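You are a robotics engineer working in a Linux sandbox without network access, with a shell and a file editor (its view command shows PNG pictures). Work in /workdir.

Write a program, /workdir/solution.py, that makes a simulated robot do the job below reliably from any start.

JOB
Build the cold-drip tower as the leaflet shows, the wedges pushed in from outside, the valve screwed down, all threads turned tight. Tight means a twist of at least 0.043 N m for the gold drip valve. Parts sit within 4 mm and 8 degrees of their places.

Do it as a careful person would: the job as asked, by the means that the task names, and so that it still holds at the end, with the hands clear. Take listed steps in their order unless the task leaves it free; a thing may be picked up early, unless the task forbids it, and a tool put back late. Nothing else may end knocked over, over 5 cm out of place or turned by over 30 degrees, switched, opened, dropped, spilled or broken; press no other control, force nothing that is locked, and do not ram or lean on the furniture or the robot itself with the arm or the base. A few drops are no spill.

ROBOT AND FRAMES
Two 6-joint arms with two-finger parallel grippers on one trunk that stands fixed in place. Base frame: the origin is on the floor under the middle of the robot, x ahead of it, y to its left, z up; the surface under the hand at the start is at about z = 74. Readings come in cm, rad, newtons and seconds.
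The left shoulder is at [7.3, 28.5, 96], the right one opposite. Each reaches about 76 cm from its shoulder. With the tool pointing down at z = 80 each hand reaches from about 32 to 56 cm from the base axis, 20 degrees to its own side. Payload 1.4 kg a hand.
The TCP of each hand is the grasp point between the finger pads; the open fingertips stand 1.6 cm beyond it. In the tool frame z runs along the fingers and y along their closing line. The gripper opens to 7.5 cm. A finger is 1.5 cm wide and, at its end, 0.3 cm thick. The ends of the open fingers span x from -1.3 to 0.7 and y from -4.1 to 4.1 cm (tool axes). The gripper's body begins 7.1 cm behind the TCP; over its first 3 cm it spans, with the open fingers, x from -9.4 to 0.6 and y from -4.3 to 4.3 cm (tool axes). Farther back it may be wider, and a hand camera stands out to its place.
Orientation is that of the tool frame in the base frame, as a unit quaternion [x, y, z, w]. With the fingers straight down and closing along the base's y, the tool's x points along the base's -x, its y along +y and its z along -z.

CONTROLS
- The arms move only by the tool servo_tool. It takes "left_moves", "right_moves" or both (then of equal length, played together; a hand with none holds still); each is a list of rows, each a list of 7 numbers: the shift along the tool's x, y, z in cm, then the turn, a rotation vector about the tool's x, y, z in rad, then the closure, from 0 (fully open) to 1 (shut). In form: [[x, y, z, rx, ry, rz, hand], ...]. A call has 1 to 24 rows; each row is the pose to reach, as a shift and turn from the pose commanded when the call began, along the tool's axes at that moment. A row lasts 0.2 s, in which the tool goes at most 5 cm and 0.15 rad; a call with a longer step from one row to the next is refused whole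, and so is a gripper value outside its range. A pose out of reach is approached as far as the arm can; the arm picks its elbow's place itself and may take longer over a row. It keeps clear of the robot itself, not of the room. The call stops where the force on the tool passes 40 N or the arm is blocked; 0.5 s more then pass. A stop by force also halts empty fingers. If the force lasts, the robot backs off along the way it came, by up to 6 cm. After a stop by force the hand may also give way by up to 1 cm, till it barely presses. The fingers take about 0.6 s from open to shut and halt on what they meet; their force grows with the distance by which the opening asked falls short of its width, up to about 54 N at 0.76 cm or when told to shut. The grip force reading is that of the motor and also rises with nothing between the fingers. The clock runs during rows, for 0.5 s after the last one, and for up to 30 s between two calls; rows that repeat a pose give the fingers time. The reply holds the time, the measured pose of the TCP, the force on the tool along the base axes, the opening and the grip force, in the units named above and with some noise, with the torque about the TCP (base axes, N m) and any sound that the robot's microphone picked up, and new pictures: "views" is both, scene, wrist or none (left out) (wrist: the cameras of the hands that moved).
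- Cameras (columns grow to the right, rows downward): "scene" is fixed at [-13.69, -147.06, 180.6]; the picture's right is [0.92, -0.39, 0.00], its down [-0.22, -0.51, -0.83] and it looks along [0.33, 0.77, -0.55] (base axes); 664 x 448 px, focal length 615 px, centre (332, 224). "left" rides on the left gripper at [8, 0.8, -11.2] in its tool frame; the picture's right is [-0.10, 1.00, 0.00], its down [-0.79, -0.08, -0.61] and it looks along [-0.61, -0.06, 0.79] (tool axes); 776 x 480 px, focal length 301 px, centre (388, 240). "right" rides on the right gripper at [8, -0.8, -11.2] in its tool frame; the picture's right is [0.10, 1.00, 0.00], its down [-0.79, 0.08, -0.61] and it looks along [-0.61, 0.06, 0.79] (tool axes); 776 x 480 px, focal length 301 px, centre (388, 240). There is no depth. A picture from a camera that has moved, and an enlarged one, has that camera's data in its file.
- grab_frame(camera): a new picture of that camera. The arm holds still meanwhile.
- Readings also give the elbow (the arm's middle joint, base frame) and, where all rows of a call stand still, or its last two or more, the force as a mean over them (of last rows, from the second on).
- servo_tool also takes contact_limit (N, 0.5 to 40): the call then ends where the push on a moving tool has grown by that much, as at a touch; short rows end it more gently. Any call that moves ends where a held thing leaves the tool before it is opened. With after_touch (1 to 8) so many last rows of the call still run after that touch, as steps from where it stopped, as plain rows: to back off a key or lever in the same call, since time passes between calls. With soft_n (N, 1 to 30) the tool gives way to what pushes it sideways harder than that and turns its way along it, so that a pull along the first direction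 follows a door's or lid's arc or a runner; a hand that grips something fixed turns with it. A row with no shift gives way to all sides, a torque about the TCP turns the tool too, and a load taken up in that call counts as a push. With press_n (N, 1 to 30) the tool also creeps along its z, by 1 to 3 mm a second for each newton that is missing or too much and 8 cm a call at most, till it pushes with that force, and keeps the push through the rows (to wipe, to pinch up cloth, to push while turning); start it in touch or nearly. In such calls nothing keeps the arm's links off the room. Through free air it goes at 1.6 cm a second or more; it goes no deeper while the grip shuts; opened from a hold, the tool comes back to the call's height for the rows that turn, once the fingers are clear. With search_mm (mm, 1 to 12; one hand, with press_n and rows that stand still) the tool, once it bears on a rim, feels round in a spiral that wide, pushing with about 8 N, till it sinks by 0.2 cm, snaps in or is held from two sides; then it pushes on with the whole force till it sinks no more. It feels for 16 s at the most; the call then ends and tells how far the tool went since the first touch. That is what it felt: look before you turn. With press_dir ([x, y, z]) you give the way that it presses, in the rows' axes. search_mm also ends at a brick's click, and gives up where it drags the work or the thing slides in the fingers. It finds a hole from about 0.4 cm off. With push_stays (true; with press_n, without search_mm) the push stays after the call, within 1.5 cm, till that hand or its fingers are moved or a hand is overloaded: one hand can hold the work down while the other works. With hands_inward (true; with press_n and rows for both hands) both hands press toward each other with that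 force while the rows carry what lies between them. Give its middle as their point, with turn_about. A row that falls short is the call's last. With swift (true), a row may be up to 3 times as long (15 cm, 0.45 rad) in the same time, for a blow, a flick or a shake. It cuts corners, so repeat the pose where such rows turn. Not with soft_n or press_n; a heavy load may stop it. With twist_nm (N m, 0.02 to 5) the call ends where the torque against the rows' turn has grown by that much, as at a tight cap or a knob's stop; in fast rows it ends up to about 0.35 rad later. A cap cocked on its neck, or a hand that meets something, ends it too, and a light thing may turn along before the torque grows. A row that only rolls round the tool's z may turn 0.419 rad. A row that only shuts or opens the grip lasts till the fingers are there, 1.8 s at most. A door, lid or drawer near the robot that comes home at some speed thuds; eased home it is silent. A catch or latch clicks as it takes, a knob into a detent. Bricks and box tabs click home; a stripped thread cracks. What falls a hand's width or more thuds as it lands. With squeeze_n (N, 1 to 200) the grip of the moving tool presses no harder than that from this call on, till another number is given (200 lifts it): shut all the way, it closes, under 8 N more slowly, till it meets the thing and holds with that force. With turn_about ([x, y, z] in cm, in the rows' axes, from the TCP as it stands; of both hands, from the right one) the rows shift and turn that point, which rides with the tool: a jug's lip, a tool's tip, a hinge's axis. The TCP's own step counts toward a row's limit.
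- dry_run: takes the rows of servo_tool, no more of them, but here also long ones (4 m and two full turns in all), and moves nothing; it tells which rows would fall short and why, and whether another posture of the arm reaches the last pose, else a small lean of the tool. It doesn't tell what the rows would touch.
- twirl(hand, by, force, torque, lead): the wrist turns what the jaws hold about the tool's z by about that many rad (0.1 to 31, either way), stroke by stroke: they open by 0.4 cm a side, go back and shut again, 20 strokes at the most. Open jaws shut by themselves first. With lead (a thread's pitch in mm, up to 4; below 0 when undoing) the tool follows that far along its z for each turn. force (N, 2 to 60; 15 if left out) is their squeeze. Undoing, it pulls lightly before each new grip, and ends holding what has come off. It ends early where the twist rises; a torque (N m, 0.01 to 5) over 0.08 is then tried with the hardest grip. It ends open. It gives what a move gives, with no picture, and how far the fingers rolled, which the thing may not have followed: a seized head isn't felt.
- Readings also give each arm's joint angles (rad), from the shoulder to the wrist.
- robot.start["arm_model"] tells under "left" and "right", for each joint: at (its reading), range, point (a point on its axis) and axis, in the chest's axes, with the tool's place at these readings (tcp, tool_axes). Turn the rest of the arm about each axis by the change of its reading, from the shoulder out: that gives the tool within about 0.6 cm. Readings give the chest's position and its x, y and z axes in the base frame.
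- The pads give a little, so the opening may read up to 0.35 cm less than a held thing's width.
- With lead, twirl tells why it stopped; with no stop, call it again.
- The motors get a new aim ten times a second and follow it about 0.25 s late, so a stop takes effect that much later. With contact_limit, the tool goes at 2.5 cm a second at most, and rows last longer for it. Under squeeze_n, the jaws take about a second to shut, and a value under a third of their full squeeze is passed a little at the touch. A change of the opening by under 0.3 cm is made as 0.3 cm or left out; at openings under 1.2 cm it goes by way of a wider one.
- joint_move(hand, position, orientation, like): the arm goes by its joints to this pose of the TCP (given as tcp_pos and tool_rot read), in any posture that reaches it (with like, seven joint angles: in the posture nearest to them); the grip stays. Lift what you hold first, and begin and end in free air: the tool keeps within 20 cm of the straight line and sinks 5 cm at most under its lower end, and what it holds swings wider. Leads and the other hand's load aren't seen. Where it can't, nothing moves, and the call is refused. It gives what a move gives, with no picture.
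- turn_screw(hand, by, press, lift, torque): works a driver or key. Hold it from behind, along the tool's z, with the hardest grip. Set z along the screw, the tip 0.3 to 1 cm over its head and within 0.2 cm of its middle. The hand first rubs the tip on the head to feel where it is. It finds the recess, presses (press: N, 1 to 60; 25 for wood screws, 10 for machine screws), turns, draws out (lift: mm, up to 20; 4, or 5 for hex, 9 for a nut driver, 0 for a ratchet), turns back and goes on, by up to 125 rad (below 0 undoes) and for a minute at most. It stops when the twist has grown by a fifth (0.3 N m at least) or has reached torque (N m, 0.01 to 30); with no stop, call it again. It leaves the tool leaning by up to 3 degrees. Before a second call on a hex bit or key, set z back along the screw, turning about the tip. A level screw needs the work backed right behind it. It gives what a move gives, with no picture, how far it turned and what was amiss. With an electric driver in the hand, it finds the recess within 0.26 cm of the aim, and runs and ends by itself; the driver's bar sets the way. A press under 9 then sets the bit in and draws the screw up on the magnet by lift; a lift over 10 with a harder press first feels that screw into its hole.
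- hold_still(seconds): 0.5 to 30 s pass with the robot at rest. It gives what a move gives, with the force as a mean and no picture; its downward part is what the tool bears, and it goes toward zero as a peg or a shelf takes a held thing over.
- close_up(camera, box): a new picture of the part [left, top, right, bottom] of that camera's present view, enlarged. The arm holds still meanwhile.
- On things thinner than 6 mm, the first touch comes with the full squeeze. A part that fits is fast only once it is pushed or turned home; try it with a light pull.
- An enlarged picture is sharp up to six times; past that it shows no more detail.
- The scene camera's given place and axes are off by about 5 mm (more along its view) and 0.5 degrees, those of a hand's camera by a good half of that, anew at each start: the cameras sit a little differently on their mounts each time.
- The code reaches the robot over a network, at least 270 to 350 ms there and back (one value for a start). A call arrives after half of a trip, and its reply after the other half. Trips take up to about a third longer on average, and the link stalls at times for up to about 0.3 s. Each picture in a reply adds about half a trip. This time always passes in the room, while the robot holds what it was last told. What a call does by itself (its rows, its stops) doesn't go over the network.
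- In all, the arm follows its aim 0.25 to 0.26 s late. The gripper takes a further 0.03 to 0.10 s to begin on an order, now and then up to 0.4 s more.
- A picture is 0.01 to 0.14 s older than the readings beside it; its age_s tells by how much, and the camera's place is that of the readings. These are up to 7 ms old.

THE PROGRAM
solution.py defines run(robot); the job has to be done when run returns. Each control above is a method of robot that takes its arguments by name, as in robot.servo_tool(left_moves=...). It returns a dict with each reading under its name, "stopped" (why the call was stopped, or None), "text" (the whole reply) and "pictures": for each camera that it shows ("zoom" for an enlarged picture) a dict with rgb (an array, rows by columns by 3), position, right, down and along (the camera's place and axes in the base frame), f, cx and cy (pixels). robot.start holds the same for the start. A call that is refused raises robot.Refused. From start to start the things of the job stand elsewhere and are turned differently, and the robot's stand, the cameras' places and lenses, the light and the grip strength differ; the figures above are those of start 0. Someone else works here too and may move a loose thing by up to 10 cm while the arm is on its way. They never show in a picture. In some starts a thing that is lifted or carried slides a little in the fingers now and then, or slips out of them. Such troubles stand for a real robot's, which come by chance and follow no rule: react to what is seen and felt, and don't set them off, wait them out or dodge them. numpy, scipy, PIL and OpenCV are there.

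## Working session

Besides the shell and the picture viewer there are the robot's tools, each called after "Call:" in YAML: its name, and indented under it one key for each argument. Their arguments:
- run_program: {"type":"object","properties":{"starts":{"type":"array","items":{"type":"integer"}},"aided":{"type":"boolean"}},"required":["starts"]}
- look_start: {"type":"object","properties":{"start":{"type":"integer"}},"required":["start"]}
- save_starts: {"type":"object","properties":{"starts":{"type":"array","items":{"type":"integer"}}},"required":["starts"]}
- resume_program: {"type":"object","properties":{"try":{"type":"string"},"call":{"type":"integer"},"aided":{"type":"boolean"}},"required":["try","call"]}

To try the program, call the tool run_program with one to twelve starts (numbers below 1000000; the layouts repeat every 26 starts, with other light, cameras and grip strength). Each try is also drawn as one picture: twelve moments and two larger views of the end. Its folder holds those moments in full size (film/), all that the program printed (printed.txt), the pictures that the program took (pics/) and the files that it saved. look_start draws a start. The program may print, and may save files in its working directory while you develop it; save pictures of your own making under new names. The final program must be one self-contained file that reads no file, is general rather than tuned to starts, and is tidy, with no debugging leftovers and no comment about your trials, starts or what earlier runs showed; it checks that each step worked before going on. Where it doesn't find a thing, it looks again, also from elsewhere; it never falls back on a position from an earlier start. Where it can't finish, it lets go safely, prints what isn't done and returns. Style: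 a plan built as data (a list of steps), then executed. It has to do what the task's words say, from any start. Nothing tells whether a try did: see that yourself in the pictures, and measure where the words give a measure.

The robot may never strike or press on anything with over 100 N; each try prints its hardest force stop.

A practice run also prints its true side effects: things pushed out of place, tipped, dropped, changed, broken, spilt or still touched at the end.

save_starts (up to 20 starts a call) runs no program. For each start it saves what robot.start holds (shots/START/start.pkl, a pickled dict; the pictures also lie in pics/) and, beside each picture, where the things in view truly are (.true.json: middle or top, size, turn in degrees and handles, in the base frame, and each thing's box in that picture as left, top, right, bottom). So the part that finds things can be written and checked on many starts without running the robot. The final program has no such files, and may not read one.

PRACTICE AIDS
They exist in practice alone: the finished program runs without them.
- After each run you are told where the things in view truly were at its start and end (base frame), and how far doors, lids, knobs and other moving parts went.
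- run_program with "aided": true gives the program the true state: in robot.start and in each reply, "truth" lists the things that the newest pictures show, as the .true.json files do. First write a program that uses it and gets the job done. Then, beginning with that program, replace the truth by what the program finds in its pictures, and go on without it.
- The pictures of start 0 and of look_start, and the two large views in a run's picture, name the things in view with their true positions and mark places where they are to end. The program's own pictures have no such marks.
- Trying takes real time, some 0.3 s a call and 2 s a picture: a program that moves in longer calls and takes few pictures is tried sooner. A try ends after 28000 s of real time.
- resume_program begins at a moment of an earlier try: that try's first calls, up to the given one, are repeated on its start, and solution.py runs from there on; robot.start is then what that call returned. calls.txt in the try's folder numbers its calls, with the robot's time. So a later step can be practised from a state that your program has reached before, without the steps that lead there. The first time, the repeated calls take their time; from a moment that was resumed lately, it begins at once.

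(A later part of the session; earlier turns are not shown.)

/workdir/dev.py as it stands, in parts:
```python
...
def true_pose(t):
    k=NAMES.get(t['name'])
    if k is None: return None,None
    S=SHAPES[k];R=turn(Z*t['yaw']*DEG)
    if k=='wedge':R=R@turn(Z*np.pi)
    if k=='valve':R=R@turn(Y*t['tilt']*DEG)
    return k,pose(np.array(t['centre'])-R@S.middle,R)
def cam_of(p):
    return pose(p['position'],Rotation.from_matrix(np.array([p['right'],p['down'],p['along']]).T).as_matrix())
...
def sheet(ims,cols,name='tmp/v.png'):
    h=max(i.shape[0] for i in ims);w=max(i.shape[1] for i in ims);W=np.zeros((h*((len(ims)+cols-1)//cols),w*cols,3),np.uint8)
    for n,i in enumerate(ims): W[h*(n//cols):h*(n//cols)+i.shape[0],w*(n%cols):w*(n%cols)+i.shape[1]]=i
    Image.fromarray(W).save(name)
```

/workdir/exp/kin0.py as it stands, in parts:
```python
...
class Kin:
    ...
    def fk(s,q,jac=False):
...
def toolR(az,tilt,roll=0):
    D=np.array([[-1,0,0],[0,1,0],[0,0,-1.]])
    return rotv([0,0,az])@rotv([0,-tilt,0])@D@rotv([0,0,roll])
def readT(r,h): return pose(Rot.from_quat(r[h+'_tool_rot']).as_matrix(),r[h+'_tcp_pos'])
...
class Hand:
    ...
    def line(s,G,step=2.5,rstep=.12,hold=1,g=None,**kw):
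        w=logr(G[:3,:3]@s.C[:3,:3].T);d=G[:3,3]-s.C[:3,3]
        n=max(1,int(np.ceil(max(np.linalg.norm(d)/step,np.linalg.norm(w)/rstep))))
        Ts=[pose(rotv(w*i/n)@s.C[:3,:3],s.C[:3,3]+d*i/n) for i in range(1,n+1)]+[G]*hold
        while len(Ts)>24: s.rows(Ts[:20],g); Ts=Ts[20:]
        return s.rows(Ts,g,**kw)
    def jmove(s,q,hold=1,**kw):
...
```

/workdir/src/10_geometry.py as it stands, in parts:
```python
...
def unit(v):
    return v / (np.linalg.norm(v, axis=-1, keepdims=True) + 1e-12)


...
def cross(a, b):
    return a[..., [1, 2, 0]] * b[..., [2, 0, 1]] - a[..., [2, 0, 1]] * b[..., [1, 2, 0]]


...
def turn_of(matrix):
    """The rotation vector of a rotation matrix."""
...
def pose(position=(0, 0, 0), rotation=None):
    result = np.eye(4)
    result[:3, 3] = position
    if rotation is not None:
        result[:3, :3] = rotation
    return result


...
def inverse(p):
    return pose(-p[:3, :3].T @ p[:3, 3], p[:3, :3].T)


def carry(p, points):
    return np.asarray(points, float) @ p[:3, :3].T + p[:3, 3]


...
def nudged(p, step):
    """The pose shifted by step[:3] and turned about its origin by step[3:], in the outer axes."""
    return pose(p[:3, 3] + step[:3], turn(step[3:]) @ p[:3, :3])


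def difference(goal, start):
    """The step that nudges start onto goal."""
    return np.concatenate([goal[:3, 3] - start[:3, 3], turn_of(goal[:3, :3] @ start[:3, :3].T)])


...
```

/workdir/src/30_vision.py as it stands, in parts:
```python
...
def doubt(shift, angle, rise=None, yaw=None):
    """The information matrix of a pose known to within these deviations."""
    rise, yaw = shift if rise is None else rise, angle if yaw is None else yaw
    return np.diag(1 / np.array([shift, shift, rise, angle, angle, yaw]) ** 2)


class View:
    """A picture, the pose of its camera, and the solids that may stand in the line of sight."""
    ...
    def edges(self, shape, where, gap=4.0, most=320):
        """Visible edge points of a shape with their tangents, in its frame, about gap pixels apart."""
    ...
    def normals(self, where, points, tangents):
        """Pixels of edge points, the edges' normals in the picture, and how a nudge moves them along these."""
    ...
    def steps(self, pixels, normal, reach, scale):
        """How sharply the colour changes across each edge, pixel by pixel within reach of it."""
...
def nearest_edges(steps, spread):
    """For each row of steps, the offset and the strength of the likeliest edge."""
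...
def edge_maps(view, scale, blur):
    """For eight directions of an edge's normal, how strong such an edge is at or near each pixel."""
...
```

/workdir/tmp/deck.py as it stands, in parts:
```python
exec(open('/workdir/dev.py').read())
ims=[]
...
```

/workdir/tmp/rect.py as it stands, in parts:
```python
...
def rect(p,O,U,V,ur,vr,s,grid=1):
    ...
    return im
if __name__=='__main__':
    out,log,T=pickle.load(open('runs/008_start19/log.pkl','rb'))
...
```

View /workdir/tmp/v.png

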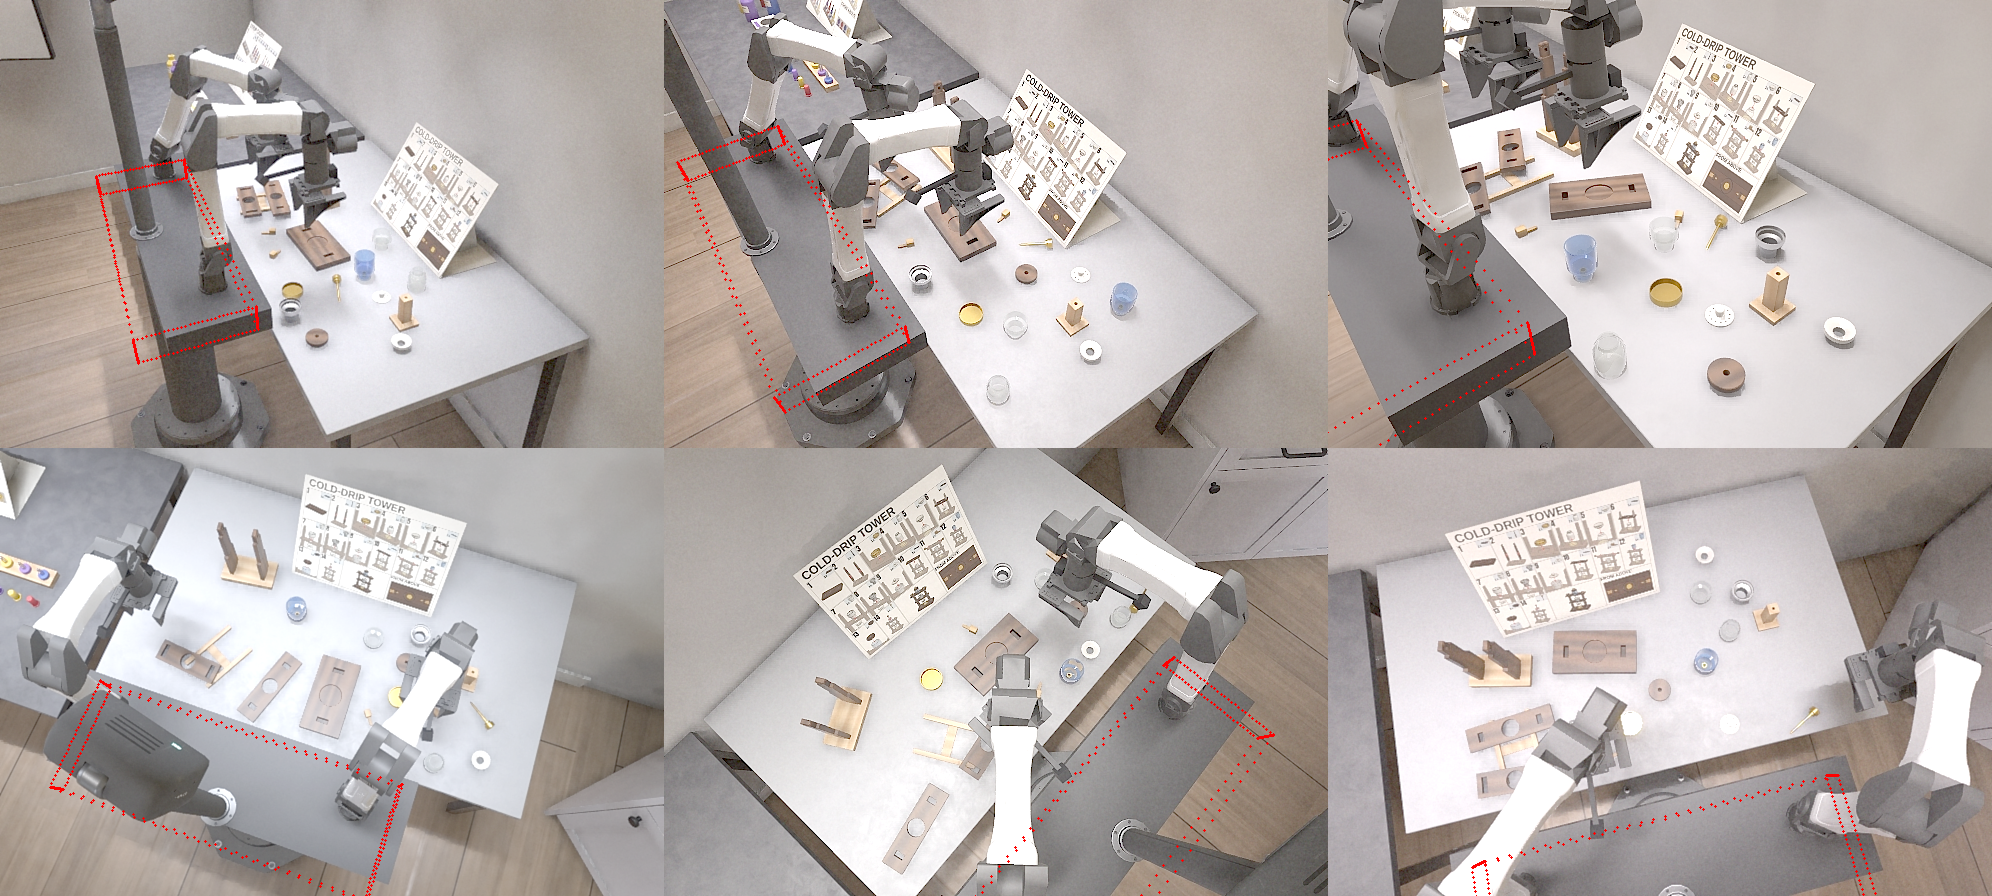

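```bash
cd /workdir; cat > tmp/c1.py <<'E'
exec(open('/workdir/dev.py').read())
def fit_camera(v,items,coarse=True):
    C0=v.camera.copy()
    if coarse:
        PP=[];TT=[]
        for S,T in items:
            P,D=v.edges(S,T,gap=8,most=80)
            if len(P): PP.append(carry(T,P));TT.append(v.normals(T,P,D)[1])
        if not PP: return None
        P=np.vstack(PP);N=np.vstack(TT);bins=np.round(np.arctan2(N[:,1],N[:,0])*8/np.pi).astype(int)%8
        M=edge_maps(v,4,1.0);L=(P-C0[:3,3])@C0[:3,:3];g=np.arange(-7,7.1,1)*DEG
        W=np.array(list(itertools.product(g,g,g)));Rs=Rotation.from_rotvec(W).as_matrix()
        Q=np.einsum('pj,rjk->rpk',L,Rs);U=(v.centre+v.focal*Q[...,:2]/Q[...,2:])/4+.5
        sc=M[bins,np.clip(U[...,1],0,M.shape[1]-1).astype(int),np.clip(U[...,0],0,M.shape[2]-1).astype(int)].mean(1)
        v.camera=C0@pose(rotation=Rs[sc.argmax()])
    for spread in (10,8,6,5,4,3,2.5,2,1.5,1.3,1.3):
        scale=2**int(np.clip(np.log2(spread/2.5),0,3));A=[];O=[];St=[]
        for S,T in items:
            v.solids=[x for x in items if x[1] is not T]
            P,D=v.edges(S,T)
            if len(P)<5: continue
            px,n,sl=v.normals(T,P,D);o,s=nearest_edges(v.steps(px,n,int(2*spread/scale)+1,scale),spread/scale)
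            sl=-np.hstack([sl[:,:3],cross(carry(T,P)-v.camera[:3,3],sl[:,:3])]);A.append(sl);O.append(o*scale);St.append(s)
        if not A:return None
        A=np.vstack(A);O=np.concatenate(O);St=np.concatenate(St);step=np.zeros(6)
        for w in(1.5,.8,.5,.5):
            wt=np.minimum(St/3,1)/(1+((O-A@step)/(w*spread))**2)**2/spread**2;H=A.T@(A*wt[:,None])
            step=np.linalg.solve(H+doubt(.3,.03),A.T@(wt*O))
        v.camera=nudged(v.camera,step)
    return (np.abs(O-A@step)<1).mean(),len(O),H
if __name__=='__main__':
  for s in sys.argv[1:]:
    out,am,T=pickle.load(open(f'runs/009_start{s}/log.pkl','rb'));res=[]
    items=[(SHAPES[a],b) for a,b in map(true_pose,T) if a and a not in('valve',) and not('shelf' in a)]
    for t in T:
        if 'shelf' in t['name'] and t['tilt']==0: a,b=true_pose(t);items.append((SHAPES[a],b))
    for i,o in enumerate(out):
        if o['tag'].startswith('g'):continue
        v=View(o['pic'],cam_of(o['pic']));C0=v.camera.copy()
        cv2.fillPoly(v.mask,[np.array([[310,190],[320,320],[470,320],[475,185],[660,350],[660,480],[130,480],[140,350]])],1)
        r=fit_camera(v,items)
        if r is None: continue
        res.append(dict(i=i,h=o['h'],tag=o['tag'],r=o['r'],qc=o['qc'],C0=C0,C=v.camera,sup=r[0],n=r[1],H=r[2]))
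    pickle.dump((res,am,items),open(f'tmp/cal{s}.pkl','wb'))
E
sed -i 's/pickle.dump((res,am,items)/pickle.dump((res,am,[b for a,b in items])/' tmp/c1.py
python3 tmp/c1.py 8 12 & python3 tmp/c1.py 7 34; wait; cat > tmp/c2.py <<'E'
exec(open('/workdir/dev.py').read())
res,am,_=pickle.load(open('tmp/cal12.pkl','rb'))
for o in res[:24]+res[40:64]:
    h=o['h'];Tt=pose(o['r'][h+'_tcp_pos'],Rotation.from_quat(o['r'][h+'_tool_rot']).as_matrix())
    E=inverse(Tt)@o['C']@inverse(o['C0'])@Tt
    print(h[0],o['tag'][:10].ljust(10),'%.2f'%o['sup'],o['n'],np.array(o['r'][h+'_joint angles'])[[0,1,3,4,5,6]].round(2),E[:3,3].round(2),(turn_of(E[:3,:3])/DEG).round(1))
E
python3 tmp/c2.py
```

```text
r wide       0.83 357 [ 0.67  0.45  1.38  1.37  1.58 -0.2 ] [-0.08  0.06 -0.08] [ 1.2  0.4 -1.3]
r wide       0.82 325 [-0.18  0.16  1.66  1.22  1.58  0.01] [-0.14 -0.02 -0.06] [ 0.1  0.8 -1.4]
r wide       0.74 1041 [0.78 0.54 1.25 1.23 1.6  0.37] [-0.1  -0.3   0.03] [ 1.2  0.4 -1.6]
r wide       0.85 562 [ 0.11 -0.32  2.22  0.74  1.46  0.29] [-0.06 -0.14 -0.18] [ 0.8  0.7 -1.2]
r wide       0.81 155 [-0.38  0.54  1.32  1.32  1.57 -0.13] [-0.2   0.18 -0.19] [-0.  -0.  -1.2]
r wide       0.75 902 [ 0.32  0.    1.78  1.06  1.56 -0.02] [-0.01 -0.22 -0.02] [ 0.5  0.5 -1.3]
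r wide       0.69 917 [-0.1  -0.39  2.23  0.87  1.4  -0.62] [-0.13  0.11 -0.05] [-0.2  0.6 -1.2]
r wide       0.77 407 [ 0.74  0.47  1.36  1.38  1.6  -0.16] [-0.1  -0.41 -0.05] [ 1.   0.3 -1.1]
r wide       0.75 770 [ 0.68  0.73  0.87  1.43  1.56 -0.6 ] [-0.03  0.04  0.01] [ 0.6  0.9 -1.3]
r wide       0.75 700 [0.62 0.08 1.71 1.33 1.56 0.12] [-0.18 -0.12 -0.1 ] [ 1.   0.6 -1.6]
r wide       0.72 901 [0.4  0.28 1.72 1.23 1.56 0.22] [-0.26 -0.15 -0.15] [ 1.1  0.1 -1.5]
r back00.06  0.72 920 [0.41 0.28 1.72 1.23 1.56 0.23] [-0.22 -0.14 -0.18] [ 1.   0.1 -1.5]
r back0-0.06 0.71 921 [0.4  0.28 1.72 1.22 1.56 0.23] [-0.33 -0.29 -0.16] [ 1.   0.  -1.2]
r back40.06  0.70 904 [0.4  0.28 1.72 1.22 1.56 0.23] [-0.31 -0.27 -0.18] [ 1.1  0.1 -1.2]
r back4-0.06 0.71 966 [0.4  0.28 1.72 1.22 1.54 0.23] [-0.29 -0.21 -0.16] [ 0.8  0.1 -1.2]
r back50.06  0.72 955 [0.4  0.28 1.72 1.22 1.54 0.24] [-0.26 -0.12 -0.18] [ 0.9  0.  -1.3]
r back5-0.06 0.71 947 [0.4  0.28 1.72 1.22 1.54 0.22] [-0.27 -0.17 -0.16] [ 0.8  0.1 -1.3]
r wide       0.45 20 [-0.32  0.19  1.89  0.62  1.49 -0.24] [-0.19 -0.39 -0.12] [-3.  -0.5  7. ]
r wide       0.73 807 [ 0.68  0.4   1.3   1.25  1.55 -0.05] [ 0.04 -0.25  0.01] [ 0.6  0.6 -1.6]
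r wide       0.75 378 [0.8  0.34 1.75 1.11 1.56 0.24] [-0.31 -0.43  0.05] [ 1.3  0.7 -1. ]
r wide       0.77 655 [ 0.47 -0.03  2.06  0.89  1.54 -0.23] [-0.07 -0.13 -0.14] [ 0.8  0.9 -1.4]
r wide       0.81 99 [-0.32  0.09  2.    0.89  1.59  0.2 ] [-0.01  0.21 -0.11] [ 0.2  0.7 -1.3]
r wide       0.75 1043 [ 0.8   0.22  1.61  0.82  1.51 -0.11] [ 0.22 -0.28  0.05] [ 0.9  1.  -1.5]
r wide       0.74 909 [ 0.51  0.26  1.89  0.7   1.67 -0.06] [ 0.   -0.13 -0.08] [ 0.6  0.4 -1.7]
l wide       0.70 1148 [ 0.12  0.45  1.6   0.91  1.47 -0.54] [ 0.81  0.12 -0.16] [0.6 4.1 2.3]
l wide       0.85 784 [-0.3  -0.08  2.17  0.5   1.38  0.26] [ 1.47 -0.37  0.5 ] [-2.3  3.9  1.9]
l wide       0.81 886 [-0.3  -0.1   2.24  0.43  1.49 -0.08] [ 1.34 -0.69  0.4 ] [-0.5  4.2  2.1]
l wide       0.76 625 [ 0.76  0.61  1.4   1.13  1.55 -0.04] [ 0.89  0.97 -0.25] [-2.1  3.6  2.7]
l wide       0.80 819 [ 0.49  0.24  2.06  0.38  1.79 -0.09] [1.16 0.4  0.33] [-1.   3.8  3.9]
l wide       0.72 962 [ 0.49  0.71  1.2   1.29  1.62 -0.44] [ 1.05  0.35 -0.45] [-0.9  3.1  2.6]
l wide       0.81 789 [-0.09  0.26  1.67  0.94  1.56 -0.1 ] [ 0.92 -0.33  0.02] [-0.9  4.1  3. ]
l wide       0.81 676 [ 0.83  0.49  1.18  1.49  1.56 -0.17] [ 0.91  0.94 -0.38] [-1.5  4.1  2.6]
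l wide       0.79 1224 [ 0.42 -0.28  2.37  0.43  1.7   0.18] [1.26 0.5  0.54] [-1.9  3.5  3.7]
l wide       0.72 693 [-0.44  0.09  2.05  0.98  1.59  0.49] [ 1.34 -0.6  -0.27] [-2.9  2.7  3.1]
l back00.06  0.73 703 [-0.44  0.1   2.05  0.98  1.59  0.49] [ 1.37 -0.6  -0.24] [-2.9  2.7  3. ]
l back0-0.06 0.73 678 [-0.46  0.1   2.05  0.98  1.58  0.49] [ 1.37 -0.54 -0.17] [-2.8  2.4  2.4]
l back40.06  0.73 677 [-0.45  0.1   2.05  0.98  1.59  0.49] [ 1.33 -0.54 -0.18] [-2.8  2.4  2.5]
l back4-0.06 0.72 695 [-0.45  0.1   2.05  0.98  1.56  0.49] [ 1.38 -0.57 -0.18] [-2.6  2.5  2.4]
l back50.06  0.74 698 [-0.45  0.1   2.05  0.98  1.56  0.51] [ 1.46 -0.57 -0.17] [-2.7  2.4  2.3]
l back5-0.06 0.75 703 [-0.45  0.1   2.05  0.98  1.56  0.48] [ 1.31 -0.54 -0.24] [-2.6  2.8  2.6]
l wide       0.74 1090 [0.04 0.13 1.78 1.27 1.58 0.02] [ 0.48  0.02 -0.42] [-1.4  3.4  2.7]
l wide       0.80 1004 [-0.07  0.42  1.28  1.32  1.56 -0.23] [ 0.67 -0.32 -0.26] [-0.4  3.9  2.9]
l wide       0.79 865 [ 0.43 -0.33  2.12  0.85  1.34 -0.39] [1.51 0.61 0.19] [-0.2  4.2  1.8]
l wide       0.77 1165 [-0.18 -0.05  2.04  0.83  1.55 -0.08] [ 0.99 -0.55  0.03] [-0.6  3.9  2.9]
l wide       0.83 972 [-0.21  0.1   1.96  0.7   1.56 -0.01] [ 1.09 -0.63  0.06] [-0.8  4.   2.8]
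l wide       0.80 939 [-0.25  0.09  1.96  0.71  1.52 -0.13] [ 1.06 -0.66  0.2 ] [-0.6  4.2  2.5]
l wide       0.75 1149 [-0.13  0.09  1.9   0.95  1.49 -0.92] [ 0.59 -0.28  0.03] [2.2 3.3 2.2]
l wide       0.86 751 [0.52 0.22 1.9  0.44 1.82 0.35] [0.99 0.78 0.39] [-2.7  3.5  4.1]
```

```bash
cd /workdir; cat > tmp/c3.py <<'E'
exec(open('/workdir/dev.py').read())
import importlib.util
sp=importlib.util.spec_from_file_location('k','/workdir/exp/kin0.py');k0=importlib.util.module_from_spec(sp);sp.loader.exec_module(k0)
def feats(K,o,h):
    q=np.array(o['r'][h+'_joint angles'])[k0.IDX];T,J,A,P=K.fk(q,True)
    F={}
    for j in range(6):F[f'off{j}']=(J[:,j],.03)
    R=T[:3,:3]
    for j in range(3):
        F[f'mt{j}']=(np.r_[R[:,j],0,0,0],.5);F[f'mr{j}']=(np.r_[0,0,0,R[:,j]],.05)
        e=np.eye(3)[j]
        F[f'bt{j}']=(np.r_[e,0,0,0],.3);F[f'br{j}']=(np.r_[cross(e,T[:3,3]-P[0]),e],.01)
    com=[(P[1]+P[2])/2,(P[2]+P[3])/2,(P[3]+P[4])/2,P[5],carry(T,[-3.5,0,-9])];m=[1.5,1.0,.45,.4,.6]
    tau=np.array([sum(m[i]*9.81*(A[j]@cross(com[i]-P[j],-Z))/100 for i in range(5) if i>=j-1) for j in range(6)])
    for j in range(1,6):
        F[f'g{j}']=(J[:,j]*tau[j],.02)
        F[f'sg{j}']=(J[:,j]*np.tanh(tau[j]/.03),.005)
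    for j in range(6):
        F[f'pl{j}']=(J[:,j]*np.tanh((o['qc'][j]-q[j])/.004),.005)
        F[f'sc{j}']=(J[:,j]*(q[j]-[0.3,.3,1.7,1,1.57,0][j]),.02)
    for j in range(3):
        F[f'gr{j}']=(np.r_[0,0,0,R[:,j]]*(R[:,j]@cross(R[:,2],-Z)),.02)
    F['l1']=(np.r_[unit(P[2]-P[1]),0,0,0],.2);F['l2']=(np.r_[unit(P[3]-P[2]),0,0,0],.2)
    return F,T
def solve(s,h,use,verbose=False):
    res,am,_=pickle.load(open(f'tmp/cal{s}.pkl','rb'));K=k0.Kin(am[h]);AA=[];B=[];W=[]
    for o in res:
        if o['h']!=h or o['sup']<.6 or o['n']<500: continue
        F,T=feats(K,o,h);names=[n for n in F if n.rstrip('0123456789') in use or n in use]
        Tt=k0.readT(o['r'],h);d=difference(o['C']@inverse(o['C0'])@Tt,Tt)
        AA.append(np.array([F[n][0] for n in names]).T);B.append(d);sg=np.array([F[n][1] for n in names])
    AA=np.array(AA);B=np.array(B);w=1/np.array([.06]*3+[.002]*3)
    A=(AA*w[None,:,None]).reshape(-1,len(names));b=(B*w).ravel()
    H=A.T@A+np.diag(1/sg**2);x=np.linalg.solve(H,A.T@b);r=B-AA@x
    if verbose: print('   ',' '.join(f'{n}={v*(1 if n[1:2]=="t" or n[0]=="l" else 1000):.{2 if n[1:2]=="t" or n[0]=="l" else 1}f}' for n,v in zip(names,x)))
    return np.sqrt((r[:,:3]**2).mean())*10,np.sqrt((r[:,3:]**2).mean())/DEG
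if __name__=='__main__':
  for use in (['mt','mr'],['off','mt','mr'],['off','mt','mr','g'],['off','mt','mr','sg'],['off','mt','mr','pl'],['off','mt','mr','sc'],['off','mt','mr','bt','br'],['off','mt','mr','g','pl'],['off','mt','mr','g','pl','bt','br'],['off','mt','mr','g','pl','sg'],['off','mt','mr','g','pl','sc'],['off','mt','mr','g','pl','gr'],['off','mt','mr','g','pl','l']):
    print(' '.join(use).ljust(26),' '.join('%.2f/%.2f'%solve(s,h,use) for s in (8,12,7,34) for h in('right','left')))
  for s in (8,12,7,34):
    for h in('right','left'):solve(s,h,['off','mt','mr','g','pl'],True)
E
python3 tmp/c3.py
```

```text
mt mr                      6.56/1.17 2.43/0.68 1.49/0.30 3.99/0.82 3.87/0.71 2.33/0.58 6.38/1.19 2.33/0.70
off mt mr                  6.54/0.35 2.20/0.32 1.20/0.20 4.17/0.32 3.25/0.28 1.81/0.21 6.38/0.35 2.12/0.32
off mt mr g                5.66/0.43 2.03/0.32 0.95/0.17 3.69/0.34 2.89/0.26 1.52/0.18 5.51/0.42 1.96/0.32
off mt mr sg               6.47/0.37 2.16/0.32 1.13/0.17 3.98/0.33 3.04/0.23 1.83/0.18 6.35/0.36 2.11/0.32
off mt mr pl               6.12/0.42 2.12/0.29 0.67/0.18 3.96/0.29 2.72/0.24 1.50/0.15 5.94/0.41 2.03/0.30
off mt mr sc               3.40/0.66 1.27/0.33 0.98/0.17 2.15/0.48 1.84/0.37 1.08/0.21 3.38/0.65 1.25/0.34
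off mt mr bt br            1.06/0.23 0.61/0.21 0.68/0.17 0.75/0.26 0.68/0.21 0.62/0.19 1.32/0.22 0.61/0.18
off mt mr g pl             5.47/0.44 1.98/0.29 0.61/0.16 3.63/0.33 2.58/0.23 1.42/0.12 5.45/0.42 1.89/0.30
off mt mr g pl bt br       0.90/0.15 0.49/0.10 0.50/0.10 0.55/0.15 0.47/0.09 0.56/0.09 1.14/0.18 0.49/0.09
off mt mr g pl sg          5.43/0.45 1.98/0.29 0.60/0.16 3.58/0.33 2.47/0.23 1.41/0.12 5.41/0.43 1.91/0.30
off mt mr g pl sc          3.24/0.63 1.16/0.31 0.56/0.16 2.14/0.45 1.57/0.31 0.92/0.17 3.23/0.63 1.13/0.32
off mt mr g pl gr          5.44/0.44 1.94/0.29 0.61/0.16 3.57/0.32 2.57/0.23 1.42/0.13 5.40/0.41 1.86/0.30
off mt mr g pl l           5.39/0.35 1.91/0.28 0.62/0.16 3.46/0.28 2.53/0.22 1.37/0.12 5.37/0.34 1.83/0.29
    off0=18.5 off1=-136.8 off2=208.0 off3=-91.4 off4=-16.9 off5=5.4 mt0=0.48 mr0=0.9 mt1=-0.01 mr1=2.2 mt2=0.92 mr2=15.4 g1=6.1 g2=-27.5 g3=53.4 g4=-46.3 g5=7.7 pl0=4.6 pl1=-0.4 pl2=-2.8 pl3=-4.3 pl4=-3.8 pl5=-3.2
    off0=7.5 off1=-59.2 off2=72.9 off3=-50.0 off4=21.2 off5=5.2 mt0=-0.12 mr0=-4.5 mt1=-0.04 mr1=7.4 mt2=-0.33 mr2=-12.7 g1=2.2 g2=-4.7 g3=9.7 g4=7.2 g5=-9.7 pl0=-2.4 pl1=-1.1 pl2=-1.0 pl3=-1.7 pl4=-2.5 pl5=-2.6
    off0=-1.4 off1=2.8 off2=-14.5 off3=5.4 off4=9.2 off5=-6.7 mt0=-0.28 mr0=5.1 mt1=0.01 mr1=-2.5 mt2=-0.15 mr2=-19.0 g1=0.2 g2=3.1 g3=5.6 g4=21.8 g5=-2.2 pl0=-3.0 pl1=-2.2 pl2=-3.7 pl3=-2.1 pl4=-0.6 pl5=-0.2
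    off0=10.7 off1=76.8 off2=-54.7 off3=55.4 off4=20.8 off5=-9.7 mt0=1.14 mr0=-6.2 mt1=-0.04 mr1=11.3 mt2=-0.21 mr2=28.5 g1=-3.0 g2=-1.5 g3=10.2 g4=-93.4 g5=-20.3 pl0=-3.9 pl1=-1.4 pl2=0.6 pl3=0.1 pl4=0.8 pl5=-1.3
    off0=-17.7 off1=16.2 off2=-80.9 off3=57.8 off4=-46.4 off5=-27.2 mt0=-1.33 mr0=-0.6 mt1=-0.32 mr1=-9.9 mt2=0.57 mr2=-61.4 g1=-0.2 g2=13.9 g3=-11.1 g4=70.3 g5=-3.4 pl0=-6.9 pl1=-0.6 pl2=3.9 pl3=2.8 pl4=-1.0 pl5=-1.8
    off0=4.6 off1=-42.1 off2=62.5 off3=-57.2 off4=-0.2 off5=-5.8 mt0=0.03 mr0=-3.9 mt1=-0.29 mr1=1.3 mt2=-0.02 mr2=29.0 g1=1.9 g2=-5.9 g3=18.6 g4=14.0 g5=-2.9 pl0=-3.0 pl1=-0.3 pl2=-3.9 pl3=-1.6 pl4=-1.8 pl5=-1.2
    off0=15.8 off1=-137.1 off2=188.5 off3=-87.7 off4=-18.5 off5=6.5 mt0=0.35 mr0=6.1 mt1=0.13 mr1=-2.9 mt2=-0.03 mr2=12.5 g1=6.1 g2=-23.0 g3=43.6 g4=-9.8 g5=2.9 pl0=0.8 pl1=-0.5 pl2=-3.1 pl3=-3.6 pl4=-3.0 pl5=-1.0
    off0=6.8 off1=-61.3 off2=73.8 off3=-53.6 off4=19.6 off5=7.3 mt0=-0.09 mr0=-6.3 mt1=-0.17 mr1=1.0 mt2=-0.20 mr2=-12.9 g1=2.3 g2=-4.6 g3=11.1 g4=-1.6 g5=-13.3 pl0=-2.9 pl1=-0.9 pl2=-0.6 pl3=-0.4 pl4=-1.8 pl5=-1.8
```

```bash
cd /workdir; sed -i 's/(np.r_\[e,0,0,0\],.3)/(np.r_[e,0,0,0],2)/; s/-P\[0\]),e\],.01)/-P[0]),e],.05)/' tmp/c3.py; cat > tmp/c4.py <<'E'
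__name__='x';exec(open('/workdir/tmp/c3.py').read())
B=['mt','mr','bt','br']
for use in (B,B+['off'],B+['pl'],B+['pl','g'],B+['pl','off'],B+['pl','off','g'],B+['pl','off','sg'],B+['pl','off','sc'],B+['pl','off','g','l'],B+['pl','off','g','sc','gr','l','sg']):
    print(' '.join(use[4:]).ljust(22),' '.join('%.2f/%.2f'%solve(s,h,use) for s in (8,12,7,34) for h in('right','left')))
for s in (8,12,7):
    for h in('right','left'):solve(s,h,B+['off1','off2','off3','off4','g1','g2','g3','pl'],True)
E
python3 tmp/c4.py
```

```text
                       3.90/0.77 1.41/0.35 0.94/0.24 2.57/0.67 2.86/0.70 1.94/0.38 3.88/0.76 1.39/0.34
off                    1.06/0.23 0.61/0.21 0.68/0.17 0.75/0.26 0.68/0.21 0.62/0.19 1.32/0.22 0.61/0.18
pl                     3.60/0.74 1.25/0.28 0.70/0.20 2.32/0.63 2.46/0.68 1.49/0.30 3.51/0.74 1.24/0.28
pl g                   2.10/0.25 0.81/0.23 0.55/0.10 1.21/0.26 1.27/0.42 0.88/0.14 2.25/0.28 0.80/0.23
pl off                 1.03/0.18 0.50/0.12 0.51/0.12 0.63/0.18 0.60/0.13 0.54/0.13 1.24/0.20 0.50/0.11
pl off g               0.90/0.15 0.49/0.10 0.50/0.09 0.55/0.15 0.46/0.09 0.56/0.09 1.14/0.18 0.49/0.09
pl off sg              1.02/0.16 0.46/0.11 0.50/0.10 0.66/0.16 0.47/0.10 0.59/0.10 1.24/0.19 0.47/0.11
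pl off sc              0.89/0.15 0.49/0.09 0.49/0.09 0.60/0.16 0.54/0.10 0.57/0.10 1.16/0.19 0.48/0.09
pl off g l             0.89/0.14 0.49/0.10 0.48/0.09 0.55/0.15 0.45/0.09 0.54/0.09 1.14/0.18 0.49/0.09
pl off g sc gr l sg    0.87/0.14 0.45/0.09 0.45/0.09 0.57/0.13 0.40/0.08 0.51/0.08 1.12/0.17 0.45/0.08
    off1=-2.6 off2=31.7 off3=-111.5 off4=-23.5 mt0=0.49 mr0=-3.4 bt0=-2.33 br0=-3.1 mt1=0.21 mr1=1.7 bt1=-0.36 br1=-11.8 mt2=0.30 mr2=3.0 bt2=0.53 br2=-2.5 g1=1.1 g2=-4.9 g3=18.4 pl0=-2.6 pl1=-0.4 pl2=-0.4 pl3=-0.8 pl4=-2.4 pl5=-3.5
    off1=17.0 off2=12.9 off3=-39.4 off4=22.8 mt0=0.04 mr0=-3.0 bt0=-0.92 br0=0.3 mt1=-0.01 mr1=4.5 bt1=0.02 br1=-23.7 mt2=-0.22 mr2=-20.2 bt2=0.03 br2=-9.6 g1=0.2 g2=-2.5 g3=7.4 pl0=-3.1 pl1=-0.8 pl2=-0.5 pl3=-1.6 pl4=-2.9 pl5=-2.1
    off1=5.9 off2=9.3 off3=11.9 off4=4.9 mt0=-0.24 mr0=4.9 bt0=0.40 br0=2.2 mt1=-0.03 mr1=-2.4 bt1=-0.04 br1=-16.0 mt2=-0.25 mr2=-20.2 bt2=-0.36 br2=3.0 g1=0.7 g2=-1.6 g3=9.4 pl0=-2.7 pl1=-2.0 pl2=-2.5 pl3=-2.5 pl4=-2.2 pl5=-0.6
    off1=6.2 off2=23.3 off3=55.5 off4=24.5 mt0=0.64 mr0=-3.5 bt0=1.73 br0=-2.4 mt1=0.01 mr1=-2.2 bt1=-0.29 br1=-15.8 mt2=-0.21 mr2=40.3 bt2=-0.07 br2=-8.8 g1=0.6 g2=-2.6 g3=18.6 pl0=-3.6 pl1=-1.8 pl2=-0.8 pl3=-0.3 pl4=-2.5 pl5=-1.3
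    off1=-10.7 off2=13.6 off3=49.5 off4=-45.5 mt0=-0.62 mr0=-4.8 bt0=1.42 br0=-1.9 mt1=-0.46 mr1=0.9 bt1=0.15 br1=-17.3 mt2=0.36 mr2=-87.1 bt2=-0.45 br2=-15.3 g1=1.3 g2=-0.1 g3=11.6 pl0=-3.2 pl1=-1.3 pl2=0.9 pl3=0.7 pl4=-2.2 pl5=-1.9
    off1=-10.5 off2=-3.9 off3=-54.5 off4=1.9 mt0=-0.30 mr0=-2.8 bt0=-1.07 br0=-4.4 mt1=-0.01 mr1=4.6 bt1=-0.04 br1=-6.9 mt2=0.23 mr2=37.9 bt2=0.13 br2=-1.8 g1=1.6 g2=2.5 g3=10.2 pl0=-2.7 pl1=-0.6 pl2=0.9 pl3=1.9 pl4=-2.6 pl5=-1.2
```

```bash
cd /workdir
cat > tmp/g1.py <<'E'
exec(open('/workdir/dev.py').read())
out,am,T=pickle.load(open(f'runs/009_start8/log.pkl','rb'))
ims=[]
for o in out:
    if o['tag'].startswith('g') and o['h']=='right':
        if o['tag'] in('g0','g0.6','g1','gz0','gz0.6','gz1'): ims.append((np.clip(o['pic']['rgb']/200,0,1)**.5*255).astype(np.uint8));print(o['tag'],o['r']['right_width'],o['r']['right_finger_force'],o['pic']['f'],o['pic']['cx'],o['pic']['cy'])
sheet(ims[:6],2)
E
python3 tmp/g1.py
```

```text
g0 7.49 0.1 300.6 388.0 240.0
gz0 7.49 0.1 897.1 388.0 329.5
g0.6 3.01 0.0 300.6 388.0 240.0
gz0.6 3.01 0.0 897.1 388.0 329.5
g1 0.0 41.1 300.6 388.0 240.0
gz1 0.0 41.1 897.1 388.0 329.5
g0 7.49 0.0 300.6 388.0 240.0
gz0 7.49 0.0 897.1 388.0 329.5
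```

View /workdir/tmp/v.png

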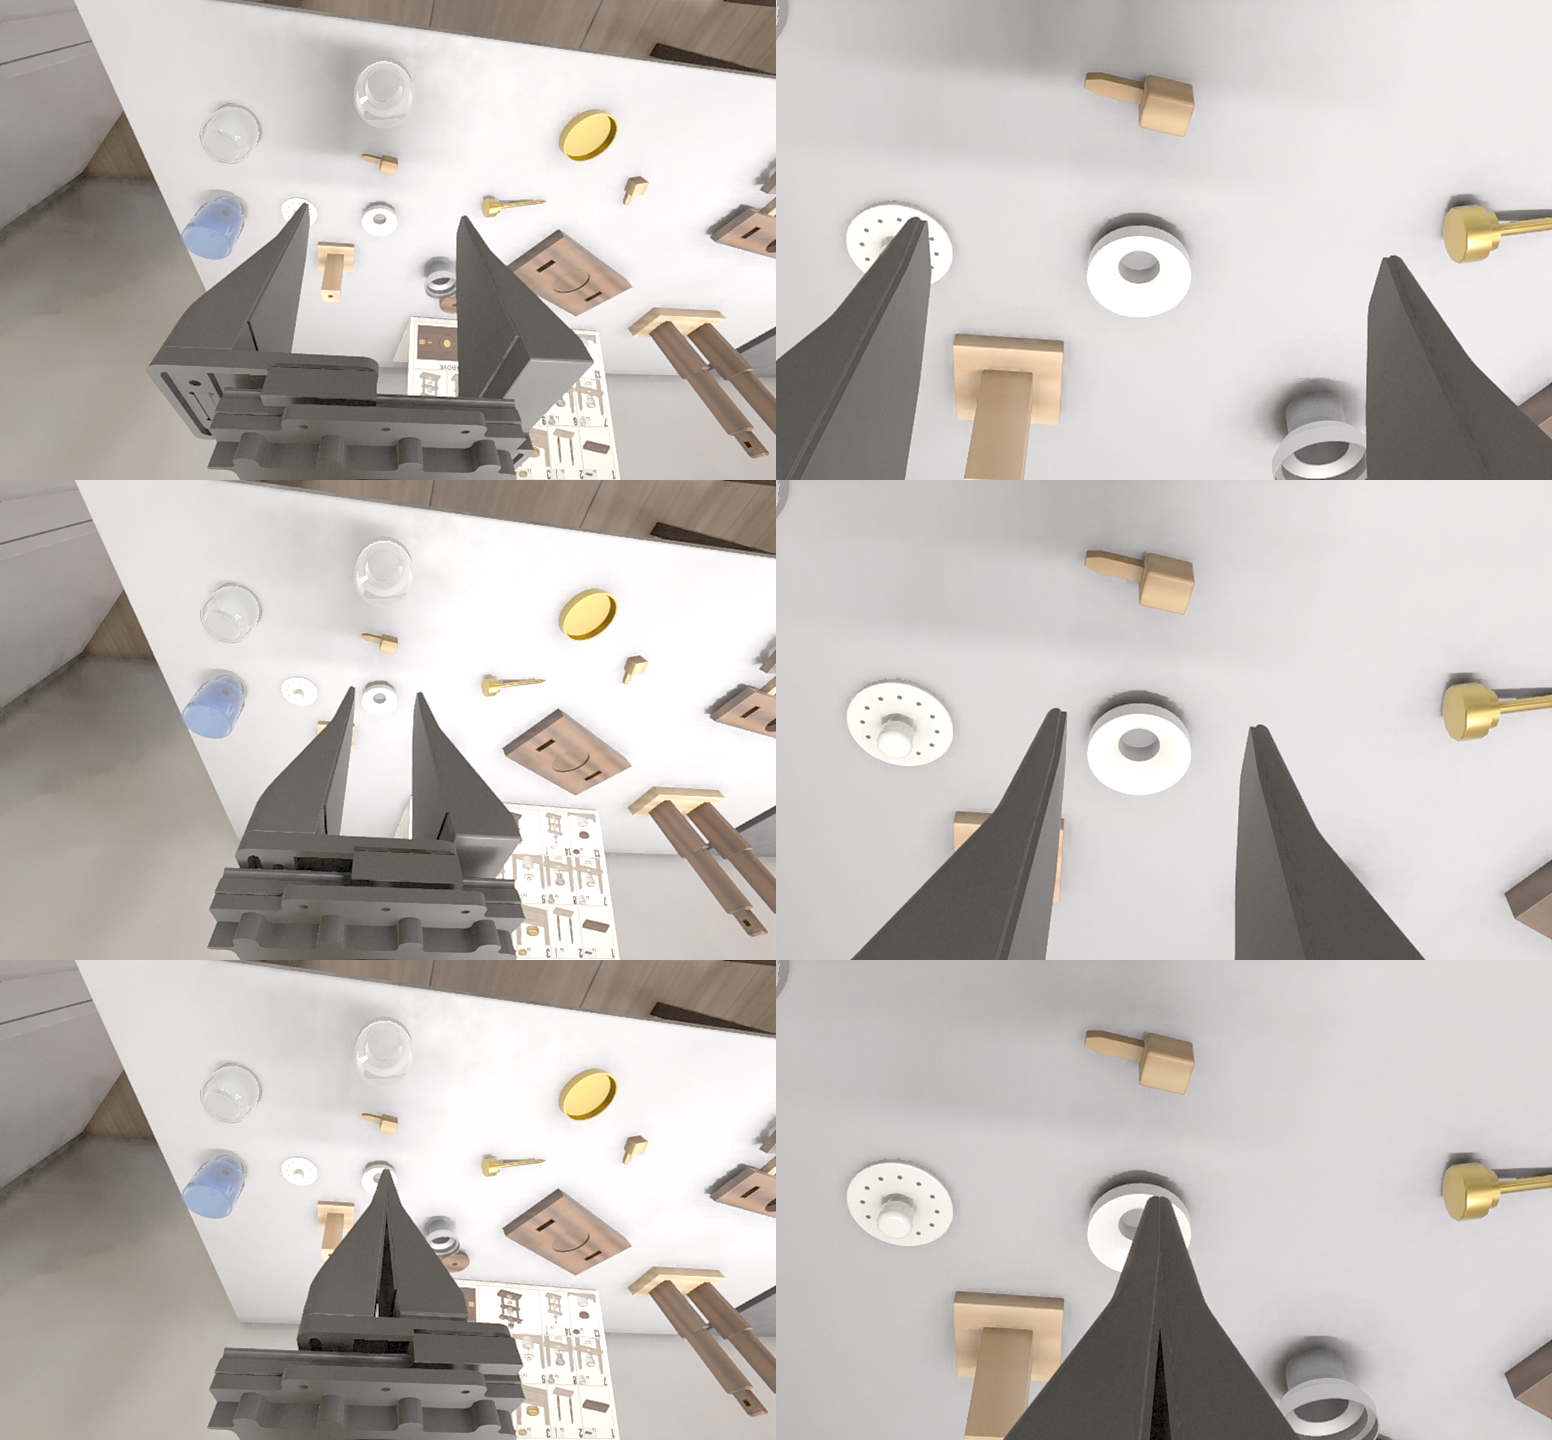

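```bash
cd /workdir; cat > exp/e5.py <<'E'
def proj(p,X):
    d=np.asarray(X)-p['position']; z=d@p['along']
    return np.array([p['cx']+p['f']*(d@p['right'])/z,p['cy']+p['f']*(d@p['down'])/z]),z
def run(robot):
    log=[];R=Hand(robot,'right',log);L=Hand(robot,'left',log);out=[]
    p=robot.start['pictures']['scene']
    q=L.qc.copy();q[0]=-.3;q[1]=-.7;q[2]=1.9;q[3]=1.0;L.jmove(q)
    P=np.array([36,-12,92.]);d=P-p['position'];az=np.arctan2(d[1],d[0])+np.pi/2
    for a in (az,az+np.pi/2):
        R.line(pose(toolR(a,0),P),hold=3);T=readT(R.r,'right')
        for c,h in (([-3,0,-3],38),([-3,0,-13],115)):
            uv,z=proj(p,T[:3,:3]@c+T[:3,3]);w=h*664/448
            out.append((T,robot.close_up(camera='scene',box=[float(x) for x in np.clip([uv[0]-w,uv[1]-h,uv[0]+w,uv[1]+h],0,[664,448]*2)])['pictures']['zoom']))
    pickle.dump(out,open('log.pkl','wb'))
E
cat exp/kin0.py exp/e5.py > solution.py
cat > tmp/g2.py <<'E'
from rect import *
out=pickle.load(open('runs/010_start19/log.pkl','rb'));ims=[]
for i,(T,p) in enumerate(out):
    U=T[:3,0] if i<2 else T[:3,1]
    ims.append(rect(p,T[:3,3],U,-T[:3,2],*(((-11,4) if i<2 else (-7.5,7.5),(-4,12),40) if i%2==0 else ((-15,12) if i<2 else (-11,11),(-4,28),20))))
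Image.fromarray(np.vstack([np.pad(x,((0,0),(0,1200-x.shape[1]),(0,0))) for x in (np.hstack(ims[0::2]),np.hstack(ims[1::2]))])).save('tmp/r.png')
E
```

```text
(no output)
```

Call:
run_program:
  starts: [19]

```text
start 19: the program ran to its end; ended at 12 s after 7 calls; force stops 0; side effects: none; picture: runs/010_start19/film.png
truly, at the start (base frame, cm): walnut tower base middle [42.8, -2.0, 75.0], turned 157.0 degrees; walnut upright middle [60.7, 32.6, 86.3], turned -123.0 degrees; bamboo wedge middle [41.9, -18.6, 74.9], turned -171.0 degrees; walnut upright middle [55.9, 25.0, 86.3], turned -123.0 degrees; bamboo wedge middle [21.9, -12.3, 74.9], turned -25.0 degrees; short walnut shelf middle [22.4, 5.8, 74.6], turned -83.0 degrees; long walnut shelf middle [42.3, 29.6, 75.7], turned 72.0 degrees; gold drip dish middle [35.2, -58.0, 74.7], turned 0.0 degrees; small glass carafe middle [35.2, -46.7, 77.1], turned -107.0 degrees; white carafe collar middle [51.4, -53.9, 74.9], turned -130.0 degrees; short brewing glass middle [36.3, -24.9, 76.6], turned 108.0 degrees; steel tea basket middle [60.6, -40.4, 76.3], turned 81.0 degrees; white drip spreader middle [38.5, -38.8, 75.0], turned -160.0 degrees; tall blue water glass middle [51.3, -21.6, 77.7], turned 53.0 degrees; round walnut lid middle [50.8, -34.4, 74.8], turned 166.0 degrees; gold drip valve middle [28.3, -33.1, 74.8], turned -126.0 degrees
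truly, at the end (base frame, cm): walnut tower base middle [42.8, -2.0, 75.0], turned 157.0 degrees; walnut upright middle [60.7, 32.6, 86.3], turned -123.0 degrees; bamboo wedge middle [41.9, -18.6, 74.9], turned -171.0 degrees; walnut upright middle [55.9, 25.0, 86.3], turned -123.0 degrees; bamboo wedge middle [21.9, -12.3, 74.9], turned -25.0 degrees; short walnut shelf middle [22.4, 5.8, 74.6], turned -83.0 degrees; long walnut shelf middle [42.3, 29.6, 75.7], turned 72.0 degrees; gold drip dish middle [35.2, -58.0, 74.7], turned 0.0 degrees; small glass carafe middle [35.2, -46.7, 77.1], turned -107.0 degrees; white carafe collar middle [51.4, -53.9, 74.9], turned -130.0 degrees; short brewing glass middle [36.3, -24.9, 76.6], turned 108.0 degrees; steel tea basket middle [60.6, -40.4, 76.3], turned 81.0 degrees; white drip spreader middle [38.5, -38.8, 75.0], turned -160.0 degrees; tall blue water glass middle [51.3, -21.6, 77.7], turned 53.0 degrees; round walnut lid middle [50.8, -34.4, 74.8], turned 166.0 degrees; gold drip valve middle [28.3, -33.1, 74.8], turned -126.0 degrees
```

```bash
cd /workdir; python3 tmp/g2.py
```

```text
(no output)
```

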